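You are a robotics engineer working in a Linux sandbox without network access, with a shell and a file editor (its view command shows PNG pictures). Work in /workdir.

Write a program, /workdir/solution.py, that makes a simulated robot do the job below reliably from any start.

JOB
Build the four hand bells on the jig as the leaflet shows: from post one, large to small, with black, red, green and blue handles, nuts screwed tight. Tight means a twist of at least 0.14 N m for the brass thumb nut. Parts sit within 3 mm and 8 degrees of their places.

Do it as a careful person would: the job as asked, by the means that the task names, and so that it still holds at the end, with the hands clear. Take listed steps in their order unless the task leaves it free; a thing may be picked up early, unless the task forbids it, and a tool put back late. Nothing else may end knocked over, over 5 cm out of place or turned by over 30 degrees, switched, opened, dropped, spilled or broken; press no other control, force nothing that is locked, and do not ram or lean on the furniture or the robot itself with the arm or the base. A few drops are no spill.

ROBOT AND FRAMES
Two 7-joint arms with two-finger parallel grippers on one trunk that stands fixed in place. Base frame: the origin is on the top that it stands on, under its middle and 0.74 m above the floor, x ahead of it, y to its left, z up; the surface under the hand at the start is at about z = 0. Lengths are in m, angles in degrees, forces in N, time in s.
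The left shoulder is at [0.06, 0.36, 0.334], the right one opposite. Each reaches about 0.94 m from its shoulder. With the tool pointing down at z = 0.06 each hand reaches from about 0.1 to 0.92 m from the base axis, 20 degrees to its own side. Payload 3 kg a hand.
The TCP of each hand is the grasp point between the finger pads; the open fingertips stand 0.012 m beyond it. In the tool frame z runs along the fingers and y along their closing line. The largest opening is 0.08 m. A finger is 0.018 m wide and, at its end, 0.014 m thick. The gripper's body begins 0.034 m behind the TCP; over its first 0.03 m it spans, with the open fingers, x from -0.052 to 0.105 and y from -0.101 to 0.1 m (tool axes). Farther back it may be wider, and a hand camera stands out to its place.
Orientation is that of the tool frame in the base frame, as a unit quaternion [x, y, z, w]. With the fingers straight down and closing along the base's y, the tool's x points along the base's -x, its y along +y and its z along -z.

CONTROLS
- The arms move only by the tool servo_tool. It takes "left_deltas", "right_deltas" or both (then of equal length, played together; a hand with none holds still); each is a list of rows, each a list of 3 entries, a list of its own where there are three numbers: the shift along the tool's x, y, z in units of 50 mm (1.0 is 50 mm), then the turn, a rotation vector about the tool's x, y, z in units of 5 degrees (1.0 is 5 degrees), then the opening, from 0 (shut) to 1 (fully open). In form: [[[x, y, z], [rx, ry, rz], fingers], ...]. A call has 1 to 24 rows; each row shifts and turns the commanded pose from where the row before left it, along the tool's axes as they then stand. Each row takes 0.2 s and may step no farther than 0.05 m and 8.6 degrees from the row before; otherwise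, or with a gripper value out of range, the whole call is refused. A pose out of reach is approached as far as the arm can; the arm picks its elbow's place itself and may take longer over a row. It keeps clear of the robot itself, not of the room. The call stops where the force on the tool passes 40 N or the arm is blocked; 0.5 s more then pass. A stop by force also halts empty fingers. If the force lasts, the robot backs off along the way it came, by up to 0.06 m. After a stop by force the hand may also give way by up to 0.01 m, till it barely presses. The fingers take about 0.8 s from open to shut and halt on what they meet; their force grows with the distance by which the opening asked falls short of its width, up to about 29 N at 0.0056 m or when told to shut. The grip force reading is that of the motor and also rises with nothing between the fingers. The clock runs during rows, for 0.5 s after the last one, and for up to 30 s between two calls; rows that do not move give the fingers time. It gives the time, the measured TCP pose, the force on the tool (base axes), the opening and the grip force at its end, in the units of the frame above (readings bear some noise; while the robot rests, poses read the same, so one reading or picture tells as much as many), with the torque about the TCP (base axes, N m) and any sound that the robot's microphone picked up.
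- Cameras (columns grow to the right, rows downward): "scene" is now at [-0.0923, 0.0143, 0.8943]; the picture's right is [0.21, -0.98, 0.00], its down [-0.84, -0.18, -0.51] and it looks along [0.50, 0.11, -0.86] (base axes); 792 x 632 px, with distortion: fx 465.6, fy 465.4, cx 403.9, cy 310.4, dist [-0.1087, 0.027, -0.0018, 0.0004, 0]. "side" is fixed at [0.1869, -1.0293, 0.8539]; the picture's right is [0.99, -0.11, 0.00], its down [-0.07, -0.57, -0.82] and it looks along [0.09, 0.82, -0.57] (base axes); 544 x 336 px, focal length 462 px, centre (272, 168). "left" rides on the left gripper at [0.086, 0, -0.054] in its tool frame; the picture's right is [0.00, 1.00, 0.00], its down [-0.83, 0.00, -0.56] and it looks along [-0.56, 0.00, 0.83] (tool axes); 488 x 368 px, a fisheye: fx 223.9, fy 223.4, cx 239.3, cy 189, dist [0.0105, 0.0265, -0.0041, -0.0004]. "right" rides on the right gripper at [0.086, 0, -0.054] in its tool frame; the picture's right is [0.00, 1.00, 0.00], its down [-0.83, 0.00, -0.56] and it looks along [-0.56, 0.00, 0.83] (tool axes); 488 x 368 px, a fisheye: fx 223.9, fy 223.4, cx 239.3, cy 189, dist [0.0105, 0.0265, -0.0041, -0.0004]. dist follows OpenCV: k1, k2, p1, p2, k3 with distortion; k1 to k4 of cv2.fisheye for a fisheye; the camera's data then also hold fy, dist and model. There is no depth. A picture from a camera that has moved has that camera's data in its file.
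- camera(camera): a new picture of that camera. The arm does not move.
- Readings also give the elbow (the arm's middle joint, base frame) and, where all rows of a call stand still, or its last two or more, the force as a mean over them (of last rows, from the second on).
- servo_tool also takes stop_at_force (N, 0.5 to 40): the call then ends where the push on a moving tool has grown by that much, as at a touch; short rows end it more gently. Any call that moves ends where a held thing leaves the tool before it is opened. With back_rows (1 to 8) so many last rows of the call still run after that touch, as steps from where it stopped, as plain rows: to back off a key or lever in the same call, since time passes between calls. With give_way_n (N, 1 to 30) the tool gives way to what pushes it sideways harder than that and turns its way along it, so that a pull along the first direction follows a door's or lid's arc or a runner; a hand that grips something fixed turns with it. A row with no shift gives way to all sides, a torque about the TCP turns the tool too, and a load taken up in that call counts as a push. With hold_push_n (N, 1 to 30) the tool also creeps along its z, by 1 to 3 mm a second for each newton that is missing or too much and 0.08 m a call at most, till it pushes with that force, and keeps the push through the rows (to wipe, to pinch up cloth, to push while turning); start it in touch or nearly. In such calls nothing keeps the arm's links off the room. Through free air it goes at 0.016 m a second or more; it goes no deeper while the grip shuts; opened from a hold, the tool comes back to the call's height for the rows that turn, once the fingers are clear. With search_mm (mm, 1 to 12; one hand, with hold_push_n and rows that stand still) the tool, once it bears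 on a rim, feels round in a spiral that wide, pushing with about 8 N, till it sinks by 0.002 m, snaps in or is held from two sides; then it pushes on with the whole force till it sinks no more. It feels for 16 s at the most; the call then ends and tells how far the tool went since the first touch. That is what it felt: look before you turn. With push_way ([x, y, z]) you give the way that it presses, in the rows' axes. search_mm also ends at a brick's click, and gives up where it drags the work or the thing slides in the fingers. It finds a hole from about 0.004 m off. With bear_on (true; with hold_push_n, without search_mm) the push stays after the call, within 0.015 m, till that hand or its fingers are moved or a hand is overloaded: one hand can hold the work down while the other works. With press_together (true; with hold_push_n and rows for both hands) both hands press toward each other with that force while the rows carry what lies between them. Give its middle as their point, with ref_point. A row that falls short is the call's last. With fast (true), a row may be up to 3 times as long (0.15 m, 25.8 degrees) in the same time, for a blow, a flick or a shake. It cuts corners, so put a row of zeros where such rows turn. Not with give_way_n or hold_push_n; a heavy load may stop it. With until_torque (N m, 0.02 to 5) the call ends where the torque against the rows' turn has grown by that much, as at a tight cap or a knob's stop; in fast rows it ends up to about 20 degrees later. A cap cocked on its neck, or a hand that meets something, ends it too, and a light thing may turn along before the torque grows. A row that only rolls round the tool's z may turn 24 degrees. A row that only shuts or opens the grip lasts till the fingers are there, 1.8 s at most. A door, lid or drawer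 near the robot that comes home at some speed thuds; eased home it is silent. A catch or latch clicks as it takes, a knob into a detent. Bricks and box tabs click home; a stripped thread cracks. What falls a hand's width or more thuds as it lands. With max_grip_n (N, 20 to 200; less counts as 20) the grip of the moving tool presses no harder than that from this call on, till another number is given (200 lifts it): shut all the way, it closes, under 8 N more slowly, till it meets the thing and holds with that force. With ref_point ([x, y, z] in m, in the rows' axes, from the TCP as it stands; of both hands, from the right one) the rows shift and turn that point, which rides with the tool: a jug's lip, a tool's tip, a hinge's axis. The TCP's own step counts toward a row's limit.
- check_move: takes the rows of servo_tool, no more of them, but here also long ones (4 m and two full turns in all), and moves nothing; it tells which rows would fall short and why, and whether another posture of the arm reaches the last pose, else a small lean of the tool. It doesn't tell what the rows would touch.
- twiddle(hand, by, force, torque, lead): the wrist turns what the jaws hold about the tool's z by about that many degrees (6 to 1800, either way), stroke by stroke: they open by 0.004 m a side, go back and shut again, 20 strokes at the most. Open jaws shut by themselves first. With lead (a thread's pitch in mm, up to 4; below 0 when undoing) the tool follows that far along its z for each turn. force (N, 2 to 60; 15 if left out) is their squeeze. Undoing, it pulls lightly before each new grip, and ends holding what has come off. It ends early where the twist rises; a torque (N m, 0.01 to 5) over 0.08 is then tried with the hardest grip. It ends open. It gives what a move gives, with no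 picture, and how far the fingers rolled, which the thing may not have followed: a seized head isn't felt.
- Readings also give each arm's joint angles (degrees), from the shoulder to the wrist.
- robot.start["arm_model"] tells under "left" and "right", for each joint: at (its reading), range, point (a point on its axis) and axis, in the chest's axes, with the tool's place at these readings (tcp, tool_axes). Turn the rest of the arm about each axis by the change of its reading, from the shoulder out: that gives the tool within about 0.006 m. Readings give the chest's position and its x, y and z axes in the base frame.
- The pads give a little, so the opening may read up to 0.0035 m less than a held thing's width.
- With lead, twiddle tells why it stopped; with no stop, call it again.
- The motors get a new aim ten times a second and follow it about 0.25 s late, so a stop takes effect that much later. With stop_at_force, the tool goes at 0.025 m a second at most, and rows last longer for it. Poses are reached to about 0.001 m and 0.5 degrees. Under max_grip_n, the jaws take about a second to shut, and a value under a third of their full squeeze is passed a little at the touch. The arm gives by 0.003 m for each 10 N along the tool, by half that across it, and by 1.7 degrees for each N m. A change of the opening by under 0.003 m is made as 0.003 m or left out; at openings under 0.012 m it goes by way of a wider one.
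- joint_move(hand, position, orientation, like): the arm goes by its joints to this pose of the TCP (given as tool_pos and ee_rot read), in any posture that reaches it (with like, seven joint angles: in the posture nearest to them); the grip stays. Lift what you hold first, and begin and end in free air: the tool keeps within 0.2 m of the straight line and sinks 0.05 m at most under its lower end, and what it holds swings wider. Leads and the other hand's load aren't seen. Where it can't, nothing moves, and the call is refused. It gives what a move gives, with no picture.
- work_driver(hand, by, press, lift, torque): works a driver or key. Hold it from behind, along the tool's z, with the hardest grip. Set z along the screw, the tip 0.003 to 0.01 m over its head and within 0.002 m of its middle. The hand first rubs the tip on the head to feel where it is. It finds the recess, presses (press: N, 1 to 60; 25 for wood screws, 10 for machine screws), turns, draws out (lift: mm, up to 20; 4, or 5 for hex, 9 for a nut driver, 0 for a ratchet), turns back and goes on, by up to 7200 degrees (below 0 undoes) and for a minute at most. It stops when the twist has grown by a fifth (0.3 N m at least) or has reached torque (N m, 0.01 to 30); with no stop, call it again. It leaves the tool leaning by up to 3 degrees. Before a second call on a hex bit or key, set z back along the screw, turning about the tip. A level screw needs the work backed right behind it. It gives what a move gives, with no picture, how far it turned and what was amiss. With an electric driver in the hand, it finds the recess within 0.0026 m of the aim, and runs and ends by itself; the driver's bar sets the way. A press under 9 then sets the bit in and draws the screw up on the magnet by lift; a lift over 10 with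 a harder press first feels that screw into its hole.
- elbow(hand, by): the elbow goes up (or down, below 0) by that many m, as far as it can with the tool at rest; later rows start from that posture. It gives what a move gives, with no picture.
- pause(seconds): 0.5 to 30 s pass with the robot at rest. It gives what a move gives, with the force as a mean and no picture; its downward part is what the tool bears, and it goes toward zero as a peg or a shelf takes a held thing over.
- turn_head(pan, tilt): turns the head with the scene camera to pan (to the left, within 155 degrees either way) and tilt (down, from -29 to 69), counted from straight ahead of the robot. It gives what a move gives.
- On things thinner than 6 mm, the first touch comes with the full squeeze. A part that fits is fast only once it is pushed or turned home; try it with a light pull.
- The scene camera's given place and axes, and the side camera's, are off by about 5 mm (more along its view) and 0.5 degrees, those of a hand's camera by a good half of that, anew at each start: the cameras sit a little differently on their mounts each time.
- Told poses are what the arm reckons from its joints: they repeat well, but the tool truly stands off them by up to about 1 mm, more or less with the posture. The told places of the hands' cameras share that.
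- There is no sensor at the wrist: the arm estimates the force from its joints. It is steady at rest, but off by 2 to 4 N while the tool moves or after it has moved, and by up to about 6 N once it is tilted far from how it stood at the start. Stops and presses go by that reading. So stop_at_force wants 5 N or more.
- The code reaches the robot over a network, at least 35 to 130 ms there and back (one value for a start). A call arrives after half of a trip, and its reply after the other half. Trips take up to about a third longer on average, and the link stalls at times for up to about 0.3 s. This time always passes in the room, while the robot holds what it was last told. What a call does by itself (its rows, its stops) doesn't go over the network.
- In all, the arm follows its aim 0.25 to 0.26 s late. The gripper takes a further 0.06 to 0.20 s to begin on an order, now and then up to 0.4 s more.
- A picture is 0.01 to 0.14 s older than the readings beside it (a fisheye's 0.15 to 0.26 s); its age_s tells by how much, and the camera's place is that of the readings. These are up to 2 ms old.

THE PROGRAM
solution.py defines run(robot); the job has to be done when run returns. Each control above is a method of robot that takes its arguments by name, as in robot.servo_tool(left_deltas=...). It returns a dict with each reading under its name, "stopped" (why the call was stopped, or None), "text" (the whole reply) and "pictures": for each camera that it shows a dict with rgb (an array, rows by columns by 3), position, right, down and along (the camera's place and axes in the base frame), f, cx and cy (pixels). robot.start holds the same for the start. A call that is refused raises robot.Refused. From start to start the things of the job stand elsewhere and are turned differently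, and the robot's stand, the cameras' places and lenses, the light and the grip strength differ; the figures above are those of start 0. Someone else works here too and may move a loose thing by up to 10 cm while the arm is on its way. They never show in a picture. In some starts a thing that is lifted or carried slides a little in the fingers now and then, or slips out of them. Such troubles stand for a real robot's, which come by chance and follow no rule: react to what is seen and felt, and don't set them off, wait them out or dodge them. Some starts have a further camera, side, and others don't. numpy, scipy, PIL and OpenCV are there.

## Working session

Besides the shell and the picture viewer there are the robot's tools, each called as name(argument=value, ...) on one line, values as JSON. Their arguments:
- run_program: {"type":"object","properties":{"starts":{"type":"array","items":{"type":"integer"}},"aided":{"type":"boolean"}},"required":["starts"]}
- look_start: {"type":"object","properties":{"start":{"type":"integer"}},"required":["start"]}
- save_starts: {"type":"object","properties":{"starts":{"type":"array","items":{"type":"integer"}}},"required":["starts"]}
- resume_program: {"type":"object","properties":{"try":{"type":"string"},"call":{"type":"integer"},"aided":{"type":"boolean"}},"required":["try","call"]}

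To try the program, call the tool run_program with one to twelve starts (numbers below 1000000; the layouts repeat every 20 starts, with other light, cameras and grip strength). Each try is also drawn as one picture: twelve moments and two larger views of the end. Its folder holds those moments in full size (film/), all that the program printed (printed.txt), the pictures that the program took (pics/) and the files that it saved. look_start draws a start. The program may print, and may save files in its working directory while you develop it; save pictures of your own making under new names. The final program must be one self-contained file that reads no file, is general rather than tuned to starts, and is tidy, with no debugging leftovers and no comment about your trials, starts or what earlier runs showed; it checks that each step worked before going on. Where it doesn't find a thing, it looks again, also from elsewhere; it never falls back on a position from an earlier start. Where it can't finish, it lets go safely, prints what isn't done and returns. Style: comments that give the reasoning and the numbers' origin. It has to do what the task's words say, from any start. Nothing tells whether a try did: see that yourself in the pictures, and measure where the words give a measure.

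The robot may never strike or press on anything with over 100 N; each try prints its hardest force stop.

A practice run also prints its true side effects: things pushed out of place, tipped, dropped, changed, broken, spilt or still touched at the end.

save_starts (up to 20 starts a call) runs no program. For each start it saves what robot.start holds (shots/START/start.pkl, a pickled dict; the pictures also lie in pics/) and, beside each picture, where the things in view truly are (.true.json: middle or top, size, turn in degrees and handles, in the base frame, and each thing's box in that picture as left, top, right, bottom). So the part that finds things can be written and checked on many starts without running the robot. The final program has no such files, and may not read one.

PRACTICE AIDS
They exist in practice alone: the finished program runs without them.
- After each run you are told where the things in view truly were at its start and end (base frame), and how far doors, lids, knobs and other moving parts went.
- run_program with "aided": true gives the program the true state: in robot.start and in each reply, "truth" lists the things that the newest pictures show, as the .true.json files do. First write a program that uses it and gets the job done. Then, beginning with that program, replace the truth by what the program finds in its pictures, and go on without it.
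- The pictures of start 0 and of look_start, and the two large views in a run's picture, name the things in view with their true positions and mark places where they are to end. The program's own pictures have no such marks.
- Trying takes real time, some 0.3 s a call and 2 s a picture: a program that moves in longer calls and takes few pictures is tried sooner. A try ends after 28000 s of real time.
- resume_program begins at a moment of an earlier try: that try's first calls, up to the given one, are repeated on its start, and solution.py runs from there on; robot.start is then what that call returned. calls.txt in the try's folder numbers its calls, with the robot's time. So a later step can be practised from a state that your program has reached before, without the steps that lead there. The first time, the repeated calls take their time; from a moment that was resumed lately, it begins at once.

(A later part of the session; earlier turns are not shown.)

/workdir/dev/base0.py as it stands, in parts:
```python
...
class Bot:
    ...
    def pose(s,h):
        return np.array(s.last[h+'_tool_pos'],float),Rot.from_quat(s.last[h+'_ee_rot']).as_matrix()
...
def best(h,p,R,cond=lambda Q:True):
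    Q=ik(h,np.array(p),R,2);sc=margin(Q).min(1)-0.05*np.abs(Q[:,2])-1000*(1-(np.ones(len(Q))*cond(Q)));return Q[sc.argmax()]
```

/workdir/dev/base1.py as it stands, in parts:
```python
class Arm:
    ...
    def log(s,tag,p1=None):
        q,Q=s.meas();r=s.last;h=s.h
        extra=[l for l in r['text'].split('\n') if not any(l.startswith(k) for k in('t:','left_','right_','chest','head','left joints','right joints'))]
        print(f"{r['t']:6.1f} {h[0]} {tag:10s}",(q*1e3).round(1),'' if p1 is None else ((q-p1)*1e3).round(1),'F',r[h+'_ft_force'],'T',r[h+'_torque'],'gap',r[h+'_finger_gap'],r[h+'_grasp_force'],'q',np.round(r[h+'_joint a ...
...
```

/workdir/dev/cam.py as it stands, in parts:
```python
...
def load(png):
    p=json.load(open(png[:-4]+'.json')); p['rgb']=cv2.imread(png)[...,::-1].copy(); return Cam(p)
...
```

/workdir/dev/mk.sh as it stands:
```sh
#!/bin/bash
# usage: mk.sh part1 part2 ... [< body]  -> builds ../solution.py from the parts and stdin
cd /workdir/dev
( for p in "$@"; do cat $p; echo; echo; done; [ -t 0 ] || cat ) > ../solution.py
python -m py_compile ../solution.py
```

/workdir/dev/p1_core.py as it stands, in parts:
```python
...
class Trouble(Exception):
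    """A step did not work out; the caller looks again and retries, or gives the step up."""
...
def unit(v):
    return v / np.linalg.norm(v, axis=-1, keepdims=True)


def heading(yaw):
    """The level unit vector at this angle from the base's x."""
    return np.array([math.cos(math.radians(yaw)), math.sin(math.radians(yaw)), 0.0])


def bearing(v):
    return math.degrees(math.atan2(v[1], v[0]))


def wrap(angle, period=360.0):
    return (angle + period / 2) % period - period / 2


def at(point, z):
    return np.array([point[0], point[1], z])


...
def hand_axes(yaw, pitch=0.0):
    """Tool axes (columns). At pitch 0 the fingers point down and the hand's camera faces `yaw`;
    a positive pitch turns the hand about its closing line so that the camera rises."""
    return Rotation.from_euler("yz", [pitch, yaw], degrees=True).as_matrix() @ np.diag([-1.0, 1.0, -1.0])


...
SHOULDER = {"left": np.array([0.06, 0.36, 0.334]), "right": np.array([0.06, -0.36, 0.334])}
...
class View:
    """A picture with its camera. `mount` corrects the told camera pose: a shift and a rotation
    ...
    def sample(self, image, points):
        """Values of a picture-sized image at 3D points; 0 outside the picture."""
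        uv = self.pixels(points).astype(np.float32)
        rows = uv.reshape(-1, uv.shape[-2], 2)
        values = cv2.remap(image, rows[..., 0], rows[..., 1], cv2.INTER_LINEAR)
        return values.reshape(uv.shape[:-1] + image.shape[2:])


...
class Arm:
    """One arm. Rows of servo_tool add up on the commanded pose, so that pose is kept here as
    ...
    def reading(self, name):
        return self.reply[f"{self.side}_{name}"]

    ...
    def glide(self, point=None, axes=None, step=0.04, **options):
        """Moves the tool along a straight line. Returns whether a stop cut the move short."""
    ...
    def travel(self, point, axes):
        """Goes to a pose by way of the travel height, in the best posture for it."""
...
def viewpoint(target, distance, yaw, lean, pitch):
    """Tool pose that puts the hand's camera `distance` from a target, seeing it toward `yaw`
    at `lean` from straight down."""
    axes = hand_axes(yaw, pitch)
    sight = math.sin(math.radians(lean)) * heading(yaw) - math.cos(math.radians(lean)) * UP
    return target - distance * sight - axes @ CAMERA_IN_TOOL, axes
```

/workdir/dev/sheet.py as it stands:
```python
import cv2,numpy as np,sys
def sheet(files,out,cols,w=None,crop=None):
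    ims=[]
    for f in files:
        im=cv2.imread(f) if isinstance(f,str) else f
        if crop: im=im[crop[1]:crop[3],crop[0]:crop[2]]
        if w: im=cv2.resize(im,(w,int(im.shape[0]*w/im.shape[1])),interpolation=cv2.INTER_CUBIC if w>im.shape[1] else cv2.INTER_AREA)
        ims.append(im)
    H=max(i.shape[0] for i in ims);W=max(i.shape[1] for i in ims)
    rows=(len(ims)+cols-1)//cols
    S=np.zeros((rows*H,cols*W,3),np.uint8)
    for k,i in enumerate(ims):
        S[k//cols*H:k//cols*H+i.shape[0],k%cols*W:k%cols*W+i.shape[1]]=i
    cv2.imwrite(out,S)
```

```bash
cd /workdir/dev
./mk.sh p1_core.py <<'E'
import json
def run(robot):
    T={}
    def note(r):
        for t in r.get('truth',[]):
            if not any(np.allclose(t['centre'],u['centre'],atol=0.003) for u in T.get(t['name'],[])): T.setdefault(t['name'],[]).append(t)
    note(robot.start)
    arms={s:Arm(robot,s) for s in('left','right')}
    tags=[]
    def park(a):
        s=1 if a.side=='left' else -1
        a.travel(at(SHOULDER[a.side]+0.45*heading(65*s),0.33),hand_axes(65*s))
    def shot(a,tag,pose):
        try: a.travel(*pose)
        except Trouble as e: print(tag,e);return
        time.sleep(0.4);r=robot.camera(camera=a.side);note(r)
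        tags.append((tag,list(map(float,r['pictures'][a.side]['position']))))
        print(tag,a.reply['t'],((a.reached-pose[0])*1e3).round(1),np.round(a.reading('joint angles')),a.reply['stopped'],len(r.get('truth',[])),[t['name'] for t in r.get('truth',[]) if 'nut' in t['name']])
    for a in arms.values():
        if a.point[2]<0.33:a.glide(at(a.point,0.33))
    for a in arms.values(): park(a)
    robot.turn_head(pan=15,tilt=66);time.sleep(0.3);note(robot.camera(camera='scene'))
    jig=T['hand bell jig'][0];J=at(jig['centre'],0.02)
    small=np.array([t['centre'] for n in T for t in T[n] if 'ferrule' in n or 'handle' in n])
    C=at((small.min(0)+small.max(0))/2,0)
    for side in('right','left'):
        a=arms[side];K=np.array([0.40,-0.08,0]) if side=='right' else np.array([0.40,0.0,0])
        b=bearing(K-SHOULDER[side])
        for i,(dy,pitch,lean,d) in enumerate([(0,20,0,0.32),(-60,10,10,0.28),(-110,0,10,0.28),(0,0,20,0.22),(60,10,10,0.28),(110,0,10,0.28)]):
            shot(a,f'cal{side}{i}',viewpoint(K,d,b+dy,lean,pitch))
        if side=='right':
            b=bearing(C-SHOULDER[side])
            for i,dy in enumerate((-40,40)): shot(a,f'tray{i}',viewpoint(C,0.27,b+dy,0,22))
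            n=wrap(jig['yaw']+90,180)
            for i,dy in enumerate((0,180)): shot(a,f'digit{i}',viewpoint(J,0.24,n+dy,40,0))
            shot(a,'jigtop',viewpoint(J,0.27,n,0,22))
        else:
            L=np.array([t['centre'] for n in T for t in T[n] if 'rod' in n]).mean(0)
            shot(a,'cups',viewpoint(at(L,0)-[0.10,0,0],0.30,bearing(L-SHOULDER[side]),0,30))
            for i,dy in enumerate((-30,30)): shot(a,f'rods{i}',viewpoint(at(L,0.08),0.19,dy,35,10))
        park(a)
    print(robot.check_move(left_deltas=[[[0,0,1],[0,0,0],1]])['text'][:300])
    json.dump(dict(truth=T,tags=tags),open('survey.json','w'))
E
```

```text
(no output)
```

run_program(starts=[0,13], aided=true)

```text
start 0: the program ran to its end; ended at 120 s after 89 calls; force stops 0; side effects: none; picture: runs/011_start0/film.png
truly, at the start (base frame, m): hand bell jig middle [0.295, 0.19, 0.035], turned -90.0 degrees; clapper rod middle [0.43, 0.57, 0.078], turned -90.0 degrees; bell cup middle [0.35, 0.447, 0.031], turned 90.0 degrees; copper ferrule middle [0.301, -0.051, 0.011], turned -50.0 degrees; black bell handle middle [0.232, -0.25, 0.026], turned 118.0 degrees; clapper rod middle [0.43, 0.52, 0.078], turned -90.0 degrees; bell cup middle [0.28, 0.526, 0.029], turned 17.0 degrees; copper ferrule middle [0.355, -0.078, 0.011], turned -146.0 degrees; red bell handle middle [0.41, -0.063, 0.032], turned -92.0 degrees; clapper rod middle [0.43, 0.47, 0.078], turned -90.0 degrees; bell cup middle [0.35, 0.543, 0.027], turned 90.0 degrees; copper ferrule middle [0.305, -0.131, 0.011], turned -7.0 degrees; green bell handle middle [0.369, -0.211, 0.032], turned 7.0 degrees; clapper rod middle [0.43, 0.42, 0.078], turned -90.0 degrees; bell cup middle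 [0.235, 0.421, 0.025], turned 58.0 degrees; copper ferrule middle [0.204, -0.189, 0.005], turned -171.0 degrees
truly, at the end (base frame, m): hand bell jig middle [0.295, 0.19, 0.035], turned -90.0 degrees; clapper rod middle [0.43, 0.57, 0.078], turned -90.0 degrees; bell cup middle [0.35, 0.447, 0.031], turned 90.0 degrees; copper ferrule middle [0.301, -0.051, 0.011], turned -50.0 degrees; black bell handle middle [0.232, -0.25, 0.026], turned 118.0 degrees; clapper rod middle [0.43, 0.52, 0.078], turned -90.0 degrees; bell cup middle [0.28, 0.526, 0.029], turned 17.0 degrees; copper ferrule middle [0.355, -0.078, 0.011], turned -146.0 degrees; red bell handle middle [0.41, -0.063, 0.032], turned -92.0 degrees; clapper rod middle [0.43, 0.47, 0.078], turned -90.0 degrees; bell cup middle [0.35, 0.543, 0.027], turned 90.0 degrees; copper ferrule middle [0.305, -0.131, 0.011], turned -7.0 degrees; green bell handle middle [0.369, -0.211, 0.032], turned 7.0 degrees; clapper rod middle [0.43, 0.42, 0.078], turned -90.0 degrees; bell cup middle [0.235, 0.421, 0.025], turned 58.0 degrees; copper ferrule middle [0.204, -0.189, 0.005], turned -171.0 degrees
calright0 12.2 [ 0.1  0.5 -0.6] [ 29.  10.  11. 117.  -2.  73.   2.] None 16 []
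calright1 16.2 [-0.2  0.1 -0. ] [ 34.  -2.   1. 140.  11.  48.  47.] None 16 []
calright2 21.0 [0.2 0.  0.1] [-28. -22.  64. 147.  28.  47.  84.] None 16 []
calright3 26.3 [-0.3 -0.3 -0.5] [ 42.   2.  -2. 147.   0.  31.  -0.] None 16 []
calright4 30.8 [-0.3  0.4  0.4] [ 35.  -2.  10. 140. -11.  48. -47.] None 16 []
calright5 35.1 [-0.4  0.   0.2] [  48.  -11.   -4.  149.   -1.   42. -105.] None 16 []
tray0 41.5 [-0.  -0.  -0.1] [ 32.  -6.  -2. 147.  12.  59.  21.] None 16 []
tray1 46.1 [ 0.3 -0.3 -0.4] [ 51.  -6.  -1. 147. -13.  59. -21.] None 16 []
digit0 52.1 [ 0.1  0.6 -0.4] [ 71.  19.   2. 122.  -1.  39.  74.] None 16 []
digit1 60.5 [ 0.   0.2 -0.2] [  58.   27.    3.  110.   -2.   43. -118.] None 16 []
jigtop 67.9 [0.4 0.  0.4] [61. 28. -4. 98. 22. 69. 46.] None 16 []
calleft0 78.0 [-0.2  0.3  0.4] [ 42.  19.   5. 105.  -1.  76.   1.] None 16 []
calleft1 82.2 [0.  0.5 0.3] [ 86.   7. -34. 130.  -6.  50. -52.] None 16 []
calleft2 86.6 [ 0.3 -0.3 -0. ] [  41.   -2.   10.  138.    0.   43. -106.] None 16 []
calleft3 92.6 [ 0.1  0.2 -0.1] [ 56.  10.  -9. 136.   3.  34.  -2.] None 16 []
calleft4 97.1 [ 0.3  0.2 -0.2] [ 50.   6.  -8. 130.  12.  51.  47.] None 16 []
calleft5 101.5 [0.2 0.2 0.1] [ 47.  -2.  -4. 138.  -0.  43. 106.] None 16 []
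cups 107.2 [-0.4  0.2 -0.6] [-31.  -5.   6. 142.  -2.  73.  -4.] None 16 []
rods0 111.5 [-0.3  0.1  0.7] [-26. -10.   4. 156. -11.  40. -42.] None 16 []
rods1 116.4 [-0.   0.1 -0.3] [-16. -10.  -4. 156.   2.  44.   9.] None 16 []
every row is in reach

start 13: the program ran to its end; ended at 129 s after 88 calls; force stops 0; side effects: none; picture: runs/011_start13/film.png
truly, at the start (base frame, m): hand bell jig middle [0.213, 0.096, 0.035], turned -123.0 degrees; clapper rod middle [0.428, 0.468, 0.078], turned -91.0 degrees; bell cup middle [0.347, 0.346, 0.031], turned 89.0 degrees; copper ferrule middle [0.325, -0.144, 0.011], turned 90.0 degrees; black bell handle middle [0.332, -0.351, 0.026], turned 121.0 degrees; clapper rod middle [0.428, 0.418, 0.078], turned -91.0 degrees; bell cup middle [0.271, 0.472, 0.029], turned -33.0 degrees; copper ferrule middle [0.325, -0.196, 0.011], turned 90.0 degrees; red bell handle middle [0.424, -0.095, 0.026], turned -38.0 degrees; clapper rod middle [0.427, 0.368, 0.078], turned -91.0 degrees; bell cup middle [0.348, 0.442, 0.027], turned 89.0 degrees; copper ferrule middle [0.335, -0.282, 0.011], turned -72.0 degrees; green bell handle middle [0.42, -0.325, 0.032], turned -5.0 degrees; clapper rod middle [0.426, 0.318, 0.078], turned -91.0 degrees; bell cup middle [0.257, 0.348, 0.025], turned 89.0 degrees; copper ferrule middle [0.269, -0.248, 0.011], turned 64.0 degrees
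truly, at the end (base frame, m): hand bell jig middle [0.213, 0.096, 0.035], turned -123.0 degrees; clapper rod middle [0.428, 0.468, 0.078], turned -91.0 degrees; bell cup middle [0.347, 0.346, 0.031], turned 89.0 degrees; copper ferrule middle [0.325, -0.144, 0.011], turned 90.0 degrees; black bell handle middle [0.332, -0.351, 0.026], turned 121.0 degrees; clapper rod middle [0.428, 0.418, 0.078], turned -91.0 degrees; bell cup middle [0.271, 0.472, 0.029], turned -33.0 degrees; copper ferrule middle [0.325, -0.196, 0.011], turned 90.0 degrees; red bell handle middle [0.424, -0.095, 0.026], turned -38.0 degrees; clapper rod middle [0.427, 0.368, 0.078], turned -91.0 degrees; bell cup middle [0.348, 0.442, 0.027], turned 89.0 degrees; copper ferrule middle [0.335, -0.282, 0.011], turned -72.0 degrees; green bell handle middle [0.42, -0.325, 0.032], turned -5.0 degrees; clapper rod middle [0.426, 0.318, 0.078], turned -91.0 degrees; bell cup middle [0.257, 0.348, 0.025], turned 89.0 degrees; copper ferrule middle [0.269, -0.248, 0.011], turned 64.0 degrees
calright0 12.2 [-0.3  0.2  0.9] [ 29.  10.  11. 118.  -2.  73.   1.] None 16 []
calright1 16.6 [ 0.4  0.1 -0. ] [ 34.  -2.   1. 140.  11.  48.  47.] None 16 []
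calright2 21.8 [-0.1  0.4 -0.1] [-28. -22.  64. 147.  28.  46.  85.] None 16 []
calright3 27.4 [-0.1 -0.1  0.4] [ 42.   2.  -2. 147.   0.  31.  -0.] None 16 []
calright4 32.2 [-0.   0.3  0.1] [ 34.  -2.  10. 140. -10.  48. -48.] None 16 []
calright5 37.0 [-0.2  0.1 -0.2] [  48.  -10.   -4.  149.   -1.   42. -104.] None 16 []
tray0 43.7 [ 0.4 -0.2 -0.3] [ 18.  -7.  -3. 148.  12.  59.  21.] None 16 []
tray1 48.7 [-0.   0.   0.6] [ 37.  -7.  -1. 148. -13.  59. -21.] None 16 []
digit0 55.8 [-0.2 -0.2  0.5] [ 49.  11.  29. 137.  -9.  34. 118.] None 16 []
digit1 64.5 [ 0.  -0.3  0.5] [ 64.   5.  -1. 144.   0.  32. -84.] None 16 []
jigtop 72.2 [ 0.2  0.  -0. ] [ 55.  -2.   4. 141.  33.  44.  68.] None 16 []
calleft0 84.0 [-0.2  0.  -0.2] [ 42.  19.   6. 104.  -2.  77.   1.] None 16 []
calleft1 88.4 [ 0.4  0.5 -0.3] [ 86.   7. -35. 130.  -5.  50. -52.] None 16 []
calleft2 93.2 [-0.3 -0.5 -0.1] [  40.   -2.   11.  138.    0.   43. -106.] None 16 []
calleft3 99.4 [ 0.3  0.5 -0.3] [ 64.  10. -17. 136.   6.  34.  -4.] None 16 []
calleft4 104.2 [ 0.3 -0.1 -0. ] [ 58.   6. -16. 130.  13.  51.  46.] None 16 []
calleft5 108.9 [ 0.2  0.2 -0. ] [ 43.  -2.  -1. 138.  -0.  43. 106.] None 16 []
cups 114.9 [-0.4  0.1  0.4] [-10. -10.   4. 148.  -0.  73.  -1.] None 16 []
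rods0 119.2 [ 0.  -0.2  0.8] [ -6. -14.  -0. 160.  -9.  42. -30.] None 16 []
rods1 124.3 [-0.2 -0.1  0.6] [ -6. -14.   2. 160.   7.  43.  20.] None 16 []
every row is in reach
```

```bash
cd /workdir/dev; python -c "
from sheet import sheet
import glob
f=sorted(glob.glob('../runs/011_start13/pics/*.png'))[4:]
print(len(f),f[:3])
sheet(f[1:21],'a.png',5,w=400)"
```

```text
21 ['../runs/011_start13/pics/006_scene.png', '../runs/011_start13/pics/009_right.png', '../runs/011_start13/pics/014_right.png']
```

View /workdir/dev/a.png

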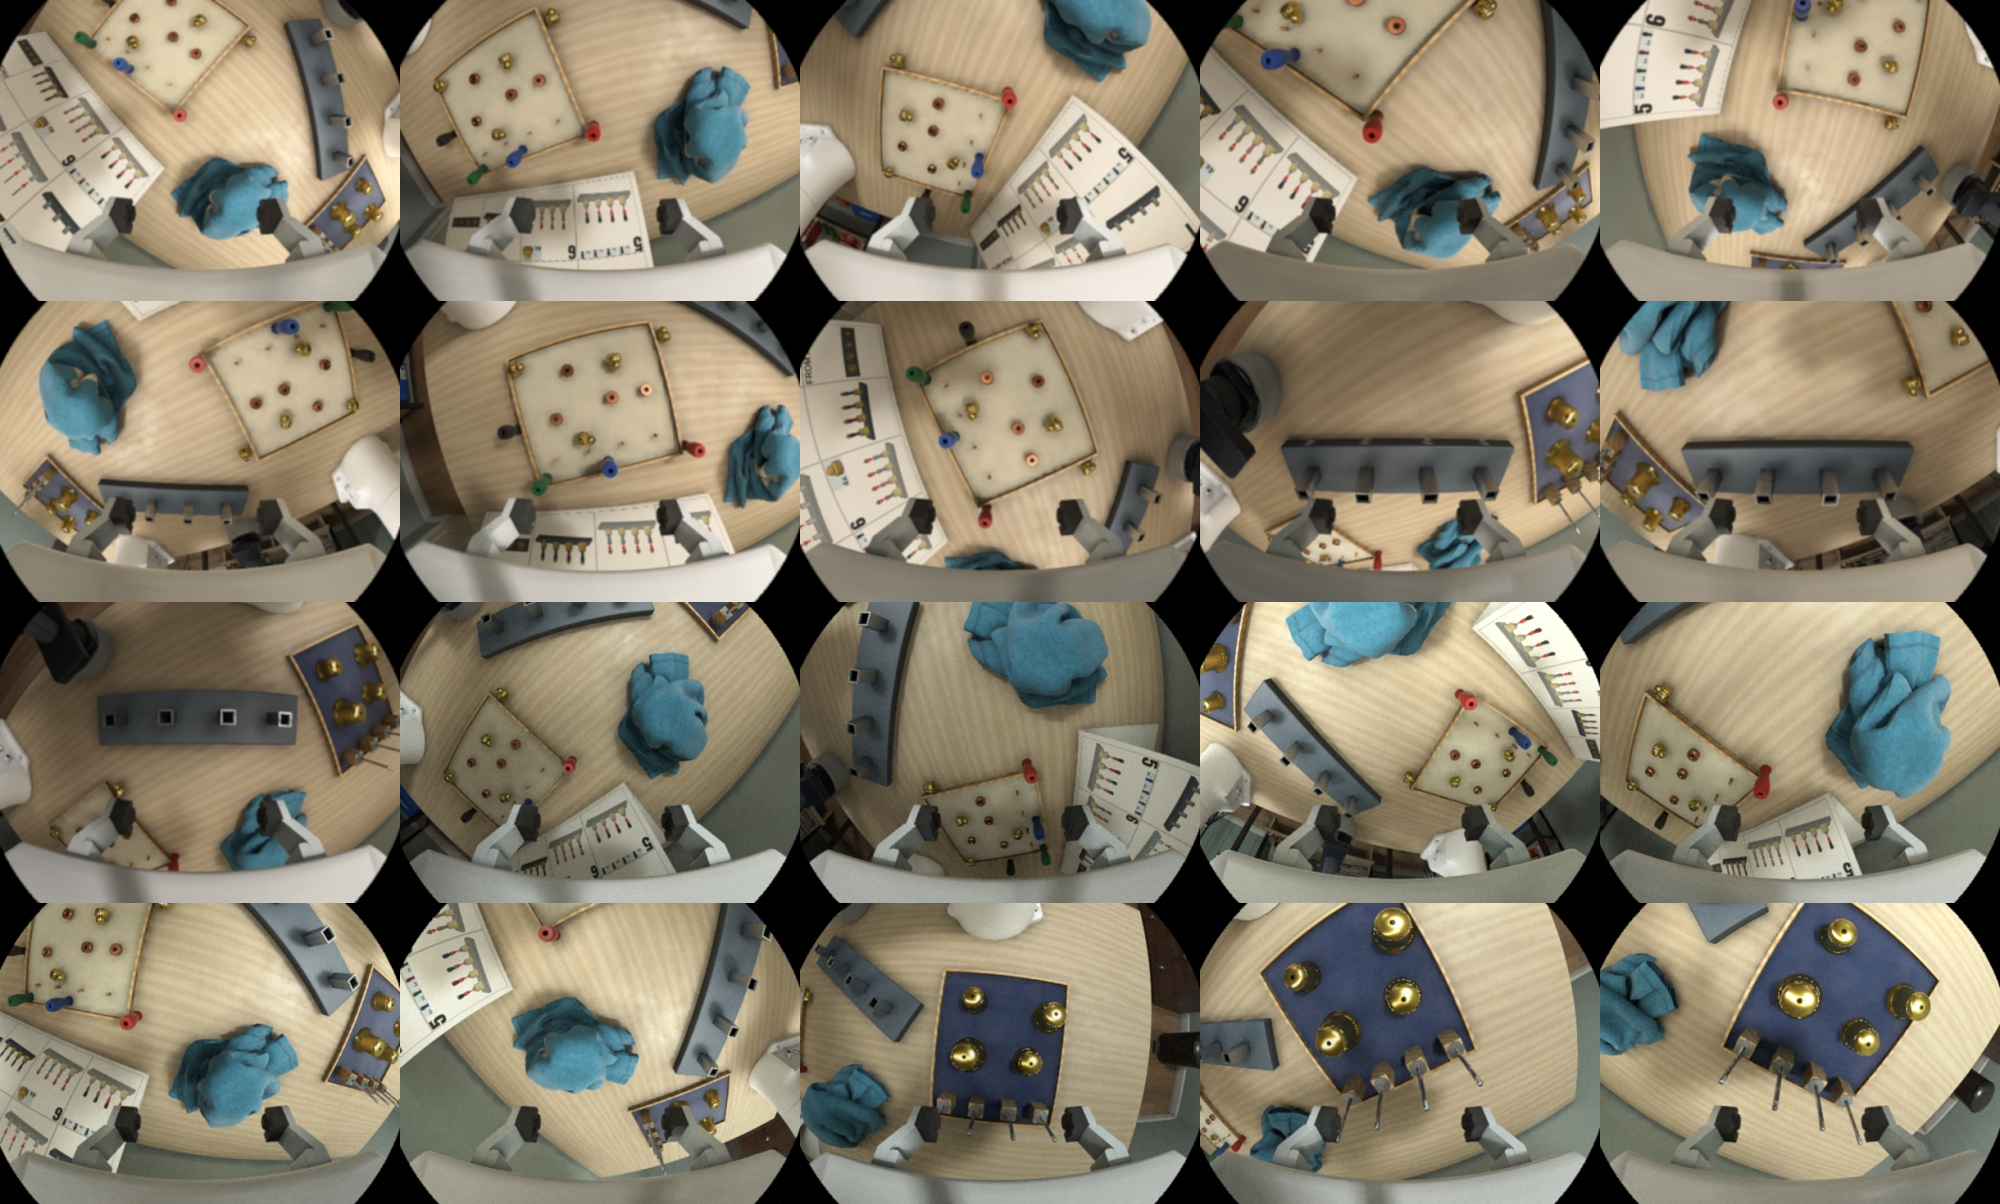

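```bash
cd /workdir/dev; cat > p2_calib.py <<'E'
# ------------------------------------------------------------------- calibrating a hand camera

def level_grid(centre, half, pitch):
    """Points of a level square grid; its columns run along the base's x, its rows along y."""
    steps = np.arange(-round(half / pitch), round(half / pitch) + 1) * pitch
    return centre + np.stack([*np.meshgrid(steps, steps), np.zeros((len(steps), len(steps)))], -1)


def clear_field(view):
    """1 where a picture shows the room: inside the fisheye's circle and above the open fingers."""
    rows, columns = np.indices(view.rgb.shape[:2])
    if not view.fisheye:
        return np.ones(rows.shape, np.float32)
    inside = np.hypot(columns - view.centre[0], rows - view.centre[1]) < 1.03 * view.focal[0]
    return (inside & (rows < view.centre[1] + 0.2 * view.focal[0])).astype(np.float32)


def track_features(views, centre):
    """Follows corners from the first view into the others, in pictures laid flat on the table.
    Gives, for each corner and view, the line of sight in the camera's axes (NaN where lost)."""
    pitch = 1 * MM
    grid = level_grid(centre, 0.33, pitch)
    images, masks = [], []
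    for view in views:
        grey = view.sample(np.log(view.rgb.mean(2) + 10), grid)
        detail = cv2.GaussianBlur(grey, (0, 0), 1) - cv2.GaussianBlur(grey, (0, 0), 6)
        images.append(np.clip(128 + 250 * detail, 0, 255).astype(np.uint8))
        masks.append(cv2.erode((view.sample(clear_field(view), grid) > 0.99).astype(np.uint8), np.ones((25, 25))))
    corners = cv2.goodFeaturesToTrack(images[0], 400, 0.01, 8, mask=masks[0], blockSize=7)
    if corners is None:
        raise Trouble("nothing to calibrate the camera on")
    sights = []
    for view, image, mask in zip(views, images, masks):
        there, good, _ = cv2.calcOpticalFlowPyrLK(images[0], image, corners, None, winSize=(19, 19), maxLevel=3)
        back, _, _ = cv2.calcOpticalFlowPyrLK(image, images[0], there, None, winSize=(19, 19), maxLevel=3)
        cells = np.clip(there[:, 0].round().astype(int), 0, len(grid) - 1)
        good = (good[:, 0] > 0) & (np.linalg.norm(back - corners, axis=2)[:, 0] < 0.4) & (mask[cells[:, 1], cells[:, 0]] > 0)
        points = grid[0, 0] + np.c_[there[:, 0] * pitch, np.zeros(len(there))]
        sights.append(np.where(good[:, None], unit(points - view.eye) @ view.axes.T, np.nan))
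    return np.stack(sights, 1)


def fit_mount(views, centre):
    """The mount's error under which the lines of sight to each corner meet best."""
    sights = track_features(views, centre)
    seen = np.isfinite(sights[..., 0])
    eyes, axes = np.array([v.eye for v in views]), np.array([v.axes for v in views])
    # A corner tells something only if its distance is known: it needs views from different places.
    keep = (seen.sum(1) >= 3) & (seen & (np.linalg.norm(eyes - eyes[0], axis=1) > 0.02)).any(1)
    sights, seen = np.nan_to_num(sights[keep]), seen[keep]
    if len(sights) < 30:
        raise Trouble("too few corners to calibrate the camera on")

    def misses(mount):
        origin = eyes + mount[:3] @ axes
        rays = np.einsum("nvi,vij->nvj", sights @ Rotation.from_rotvec(mount[3:]).as_matrix().T, axes)
        across = (np.eye(3) - rays[..., None] * rays[..., None, :]) * seen[..., None, None]
        points = np.linalg.solve(across.sum(1), np.einsum("nvij,vj->ni", across, origin)[..., None])[..., 0]
        return np.cross(unit(points[:, None] - origin), rays)[seen].ravel()

    mount = np.zeros(6)
    for scatter in (0.004, 0.001):  # radians: a pixel, then a quarter of one
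        mount = least_squares(misses, mount, loss="cauchy", f_scale=scatter, x_scale=[0.2] * 3 + [1] * 3).x
    return mount, len(sights), np.median(abs(misses(mount)))
E
cat > lib.py <<'E'
import glob,json,sys,numpy as np,cv2
np.set_printoptions(precision=2,suppress=True,linewidth=170)
import os
for f in sorted(glob.glob('/workdir/dev/p[0-9]_*.py')): exec(compile(open(f).read(),f,'exec'))
from sheet import sheet
def pic(png):
    p=json.load(open(png[:-4]+'.json')); p['rgb']=cv2.imread(png)[...,::-1].copy(); return p
def survey(d):
    s=json.load(open(d+'/survey.json'));P={}
    for f in sorted(glob.glob(d+'/pics/*.png'))[4:]:
        p=pic(f)
        if 'scene' in f: P['scene']=p;continue
        for t,pos in s['tags']:
            if t not in P and np.allclose(pos,p['position'],atol=2e-4): P[t]=p;break
    return P,s['truth']
def bgr(x): return np.clip(x,0,255).astype(np.uint8)[...,::-1].copy()
E
cat > t.py <<'E'
from lib import *
for d in ('011_start0','011_start13'):
    P,T=survey('../runs/'+d)
    for side,K in(('right',[0.4,-0.08,0]),('left',[0.4,0,0])):
        for sub in ((0,1,2,3,4,5),(0,1,2,3),(0,3,4,5),(1,0,2,3,4,5),(4,0,1,2,3,5)):
            V=[View(P[f'cal{side}{i}']) for i in sub]
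            try: m,n,e=fit_mount(V,np.array(K,float))
            except Trouble as x: print(x);continue
            print(d,side,sub,m[:3]*1e3,np.degrees(m[3:]),n,round(e*224,3))
E
python t.py
```

```text
011_start0 right (0, 1, 2, 3, 4, 5) [-0.32  1.19 -3.44] [-0.59  0.24 -0.02] 70 0.112
011_start0 right (0, 1, 2, 3) [-0.49  1.18 -3.3 ] [-0.6   0.18  0.26] 54 0.071
011_start0 right (0, 3, 4, 5) [-0.93  1.79 -4.17] [-0.56  0.27  0.09] 33 0.079
011_start0 right (1, 0, 2, 3, 4, 5) [ 0.16  1.82 -1.83] [-0.4   0.08  0.05] 83 0.131
011_start0 right (4, 0, 1, 2, 3, 5) [ 0.29  2.22 -2.41] [-0.38  0.09 -0.02] 77 0.141
011_start0 left (0, 1, 2, 3, 4, 5) [ 1.23 -2.36  5.47] [ 0.07  0.42 -0.46] 77 0.157
011_start0 left (0, 1, 2, 3) [ 2.14 -1.06  4.28] [0.18 0.1  0.06] 38 0.149
too few corners to calibrate the camera on
011_start0 left (1, 0, 2, 3, 4, 5) [ 0.43 -1.51  5.51] [0.17 0.49 0.02] 52 0.169
011_start0 left (4, 0, 1, 2, 3, 5) [ 1.83 -1.16  5.02] [ 0.31  0.34 -0.57] 48 0.172
011_start13 right (0, 1, 2, 3, 4, 5) [ 1.9   1.32 -7.23] [-0.11 -0.65  0.25] 60 0.105
011_start13 right (0, 1, 2, 3) [  0.8    1.41 -10.84] [-0.25 -0.48  0.52] 30 0.076
too few corners to calibrate the camera on
011_start13 right (1, 0, 2, 3, 4, 5) [ 1.56  1.38 -8.49] [-0.13 -0.53  0.07] 54 0.112
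011_start13 right (4, 0, 1, 2, 3, 5) [ 1.77  1.17 -8.  ] [-0.21 -0.59  0.17] 48 0.131
011_start13 left (0, 1, 2, 3, 4, 5) [-3.3  -1.23 -6.48] [-0.04  0.24 -0.76] 45 0.106
too few corners to calibrate the camera on
too few corners to calibrate the camera on
011_start13 left (1, 0, 2, 3, 4, 5) [-3.2  -0.39 -6.58] [ 0.1   0.11 -0.51] 35 0.187
011_start13 left (4, 0, 1, 2, 3, 5) [-3.61 -1.12 -5.87] [-0.    0.15 -0.34] 37 0.191
```

```bash
cd /workdir/dev; cat > t.py <<'E'
from lib import *
ims=[]
for d,tags in (('011_start0',('calright3','digit1','cups')),('011_start13',('calright3','cups','rods0'))):
    P,T=survey('../runs/'+d)
    for t in tags:
        im=P[t]['rgb'][215:345,90:400].astype(float)
        ims.append(cv2.resize(bgr(255*(im/255)**0.6),None,fx=3,fy=3,interpolation=cv2.INTER_CUBIC))
sheet(ims,'a.png',2)
E
python t.py
```

```text
(no output)
```

View /workdir/dev/a.png

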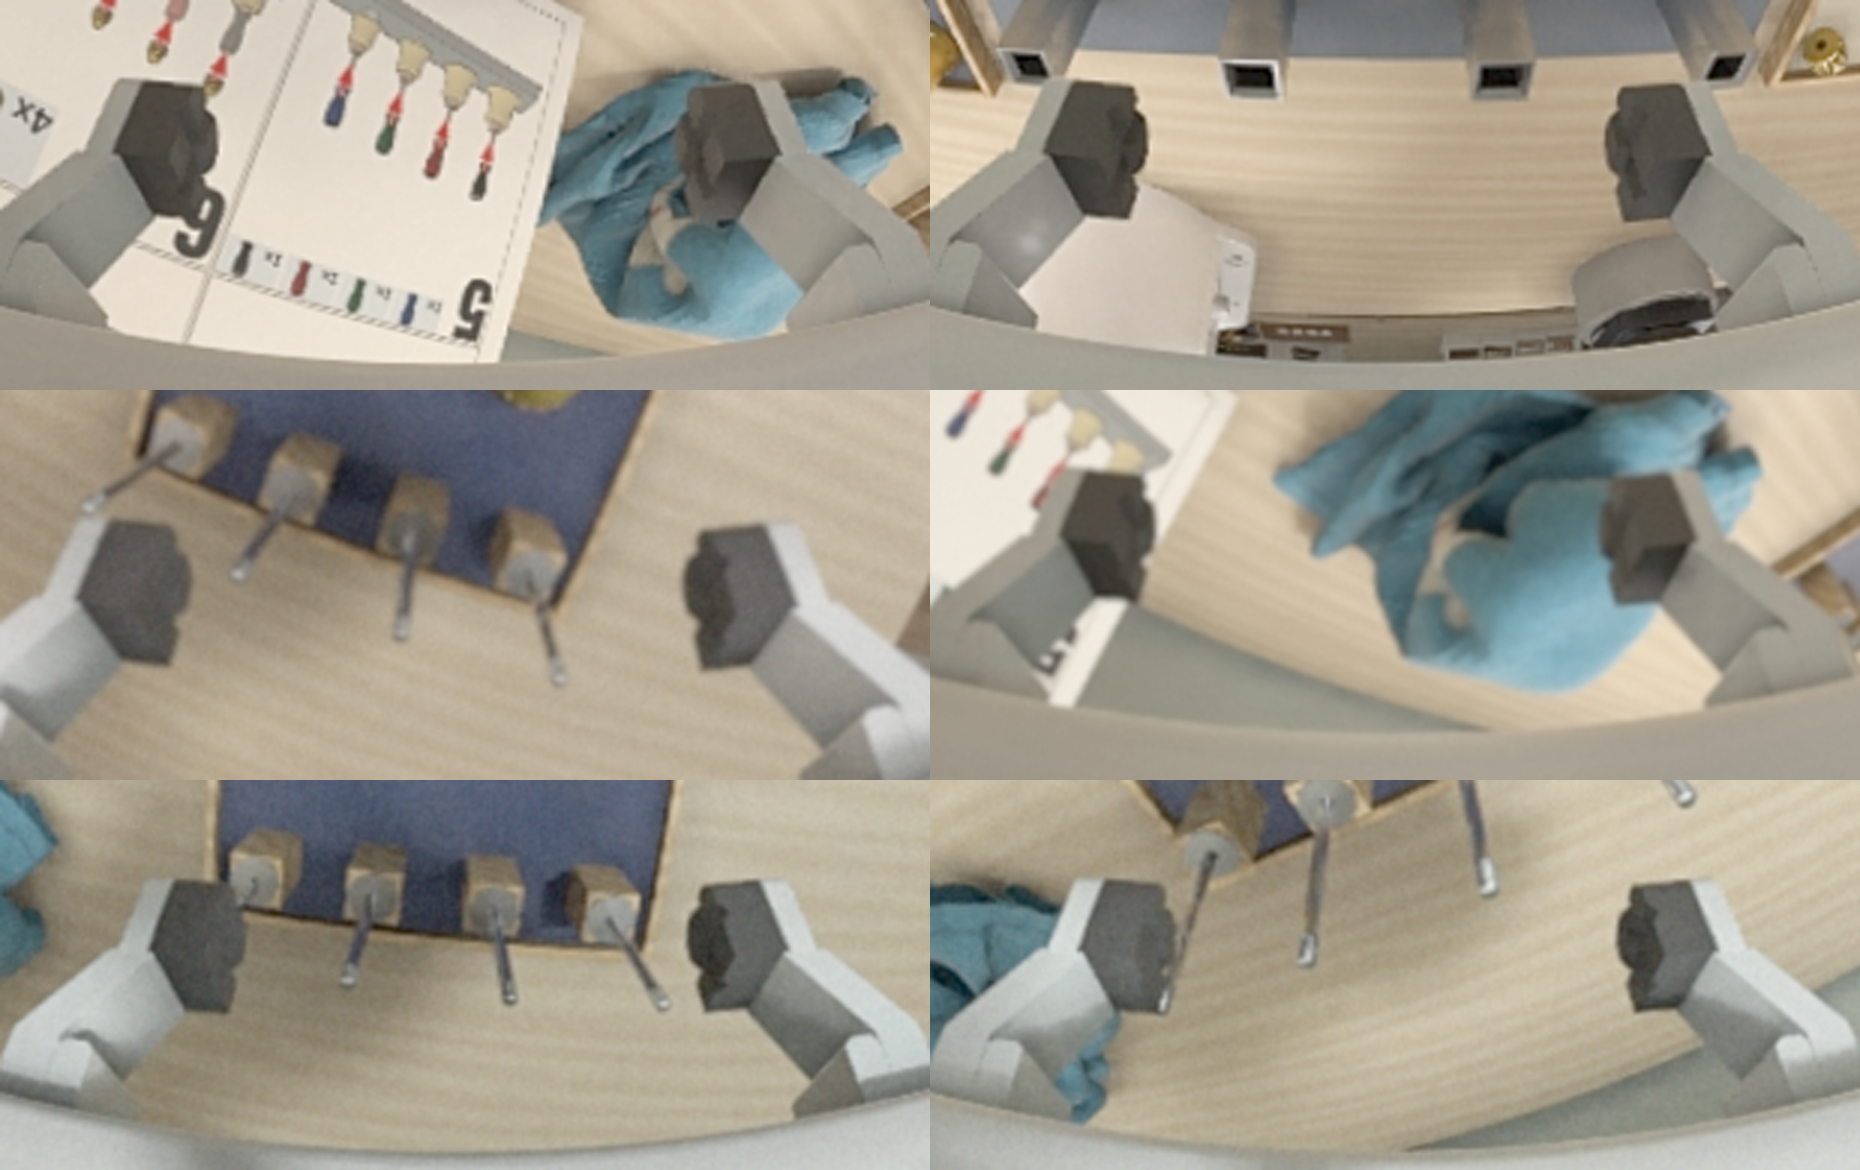

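```bash
cd /workdir/dev
cat > t.py <<'E'
from lib import *
ims=[]
def chroma(im):
    L=np.log(cv2.GaussianBlur(im,(0,0),1)+8)
    return L[...,0]-L[...,1],L[...,2]-L[...,1],L.mean(-1)
for d in ('011_start0','011_start13'):
    P,T=survey('../runs/'+d)
    small=np.array([t['centre'] for n in T for t in T[n] if 'ferrule' in n or 'handle' in n]);C=at((small.min(0)+small.max(0))/2,0.012)
    for t in ('tray0','scene'):
        v=View(P[t]);g=level_grid(C,0.16,0.0008);im=v.sample(v.rgb,g)
        a,b,l=chroma(im);a-=np.median(a);b-=np.median(b);l-=np.median(l)
        ims+=[bgr(im)]+[cv2.applyColorMap(np.clip(128+x*s,0,255).astype(np.uint8),cv2.COLORMAP_JET) for x,s in((a,250),(b,200),(l,100))]
sheet(ims,'a.png',4)
E
python t.py
```

```text
(no output)
```

View /workdir/dev/a.png

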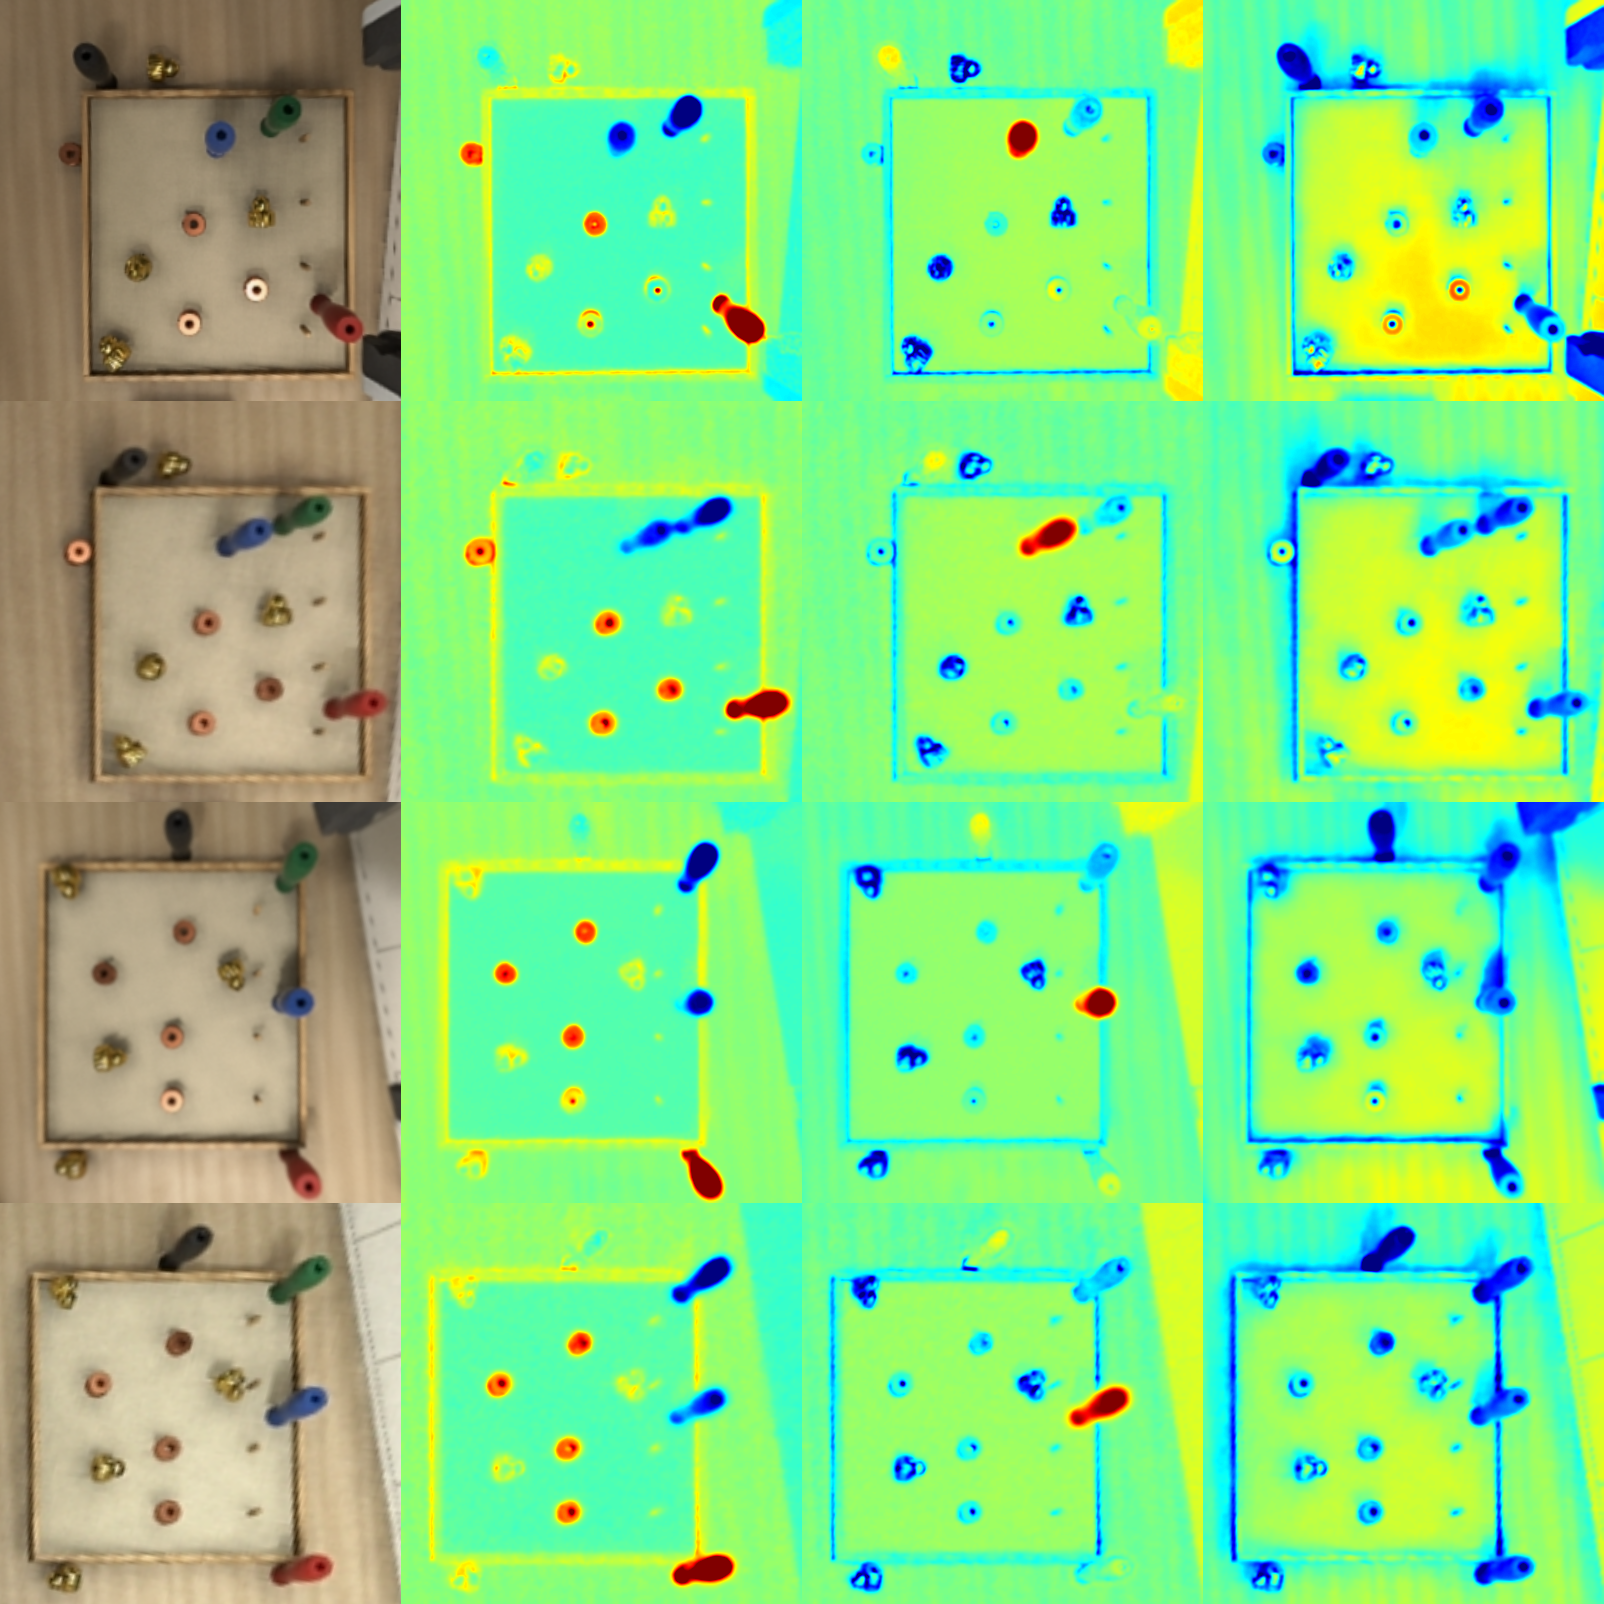

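```bash
cd /workdir/dev; cat > t.py <<'E'
from lib import *
ims=[]
for d in ('011_start0','011_start13'):
    P,T=survey('../runs/'+d)
    v=View(P['scene']);ims.append(bgr(v.rgb))
    g=level_grid(np.array([0.3,0.15,0.0]),0.63,0.002)[::-1,::-1].transpose(1,0,2);ims.append(bgr(v.sample(v.rgb,g)))
sheet(ims,'a.png',2)
E
python t.py
```

```text
(no output)
```

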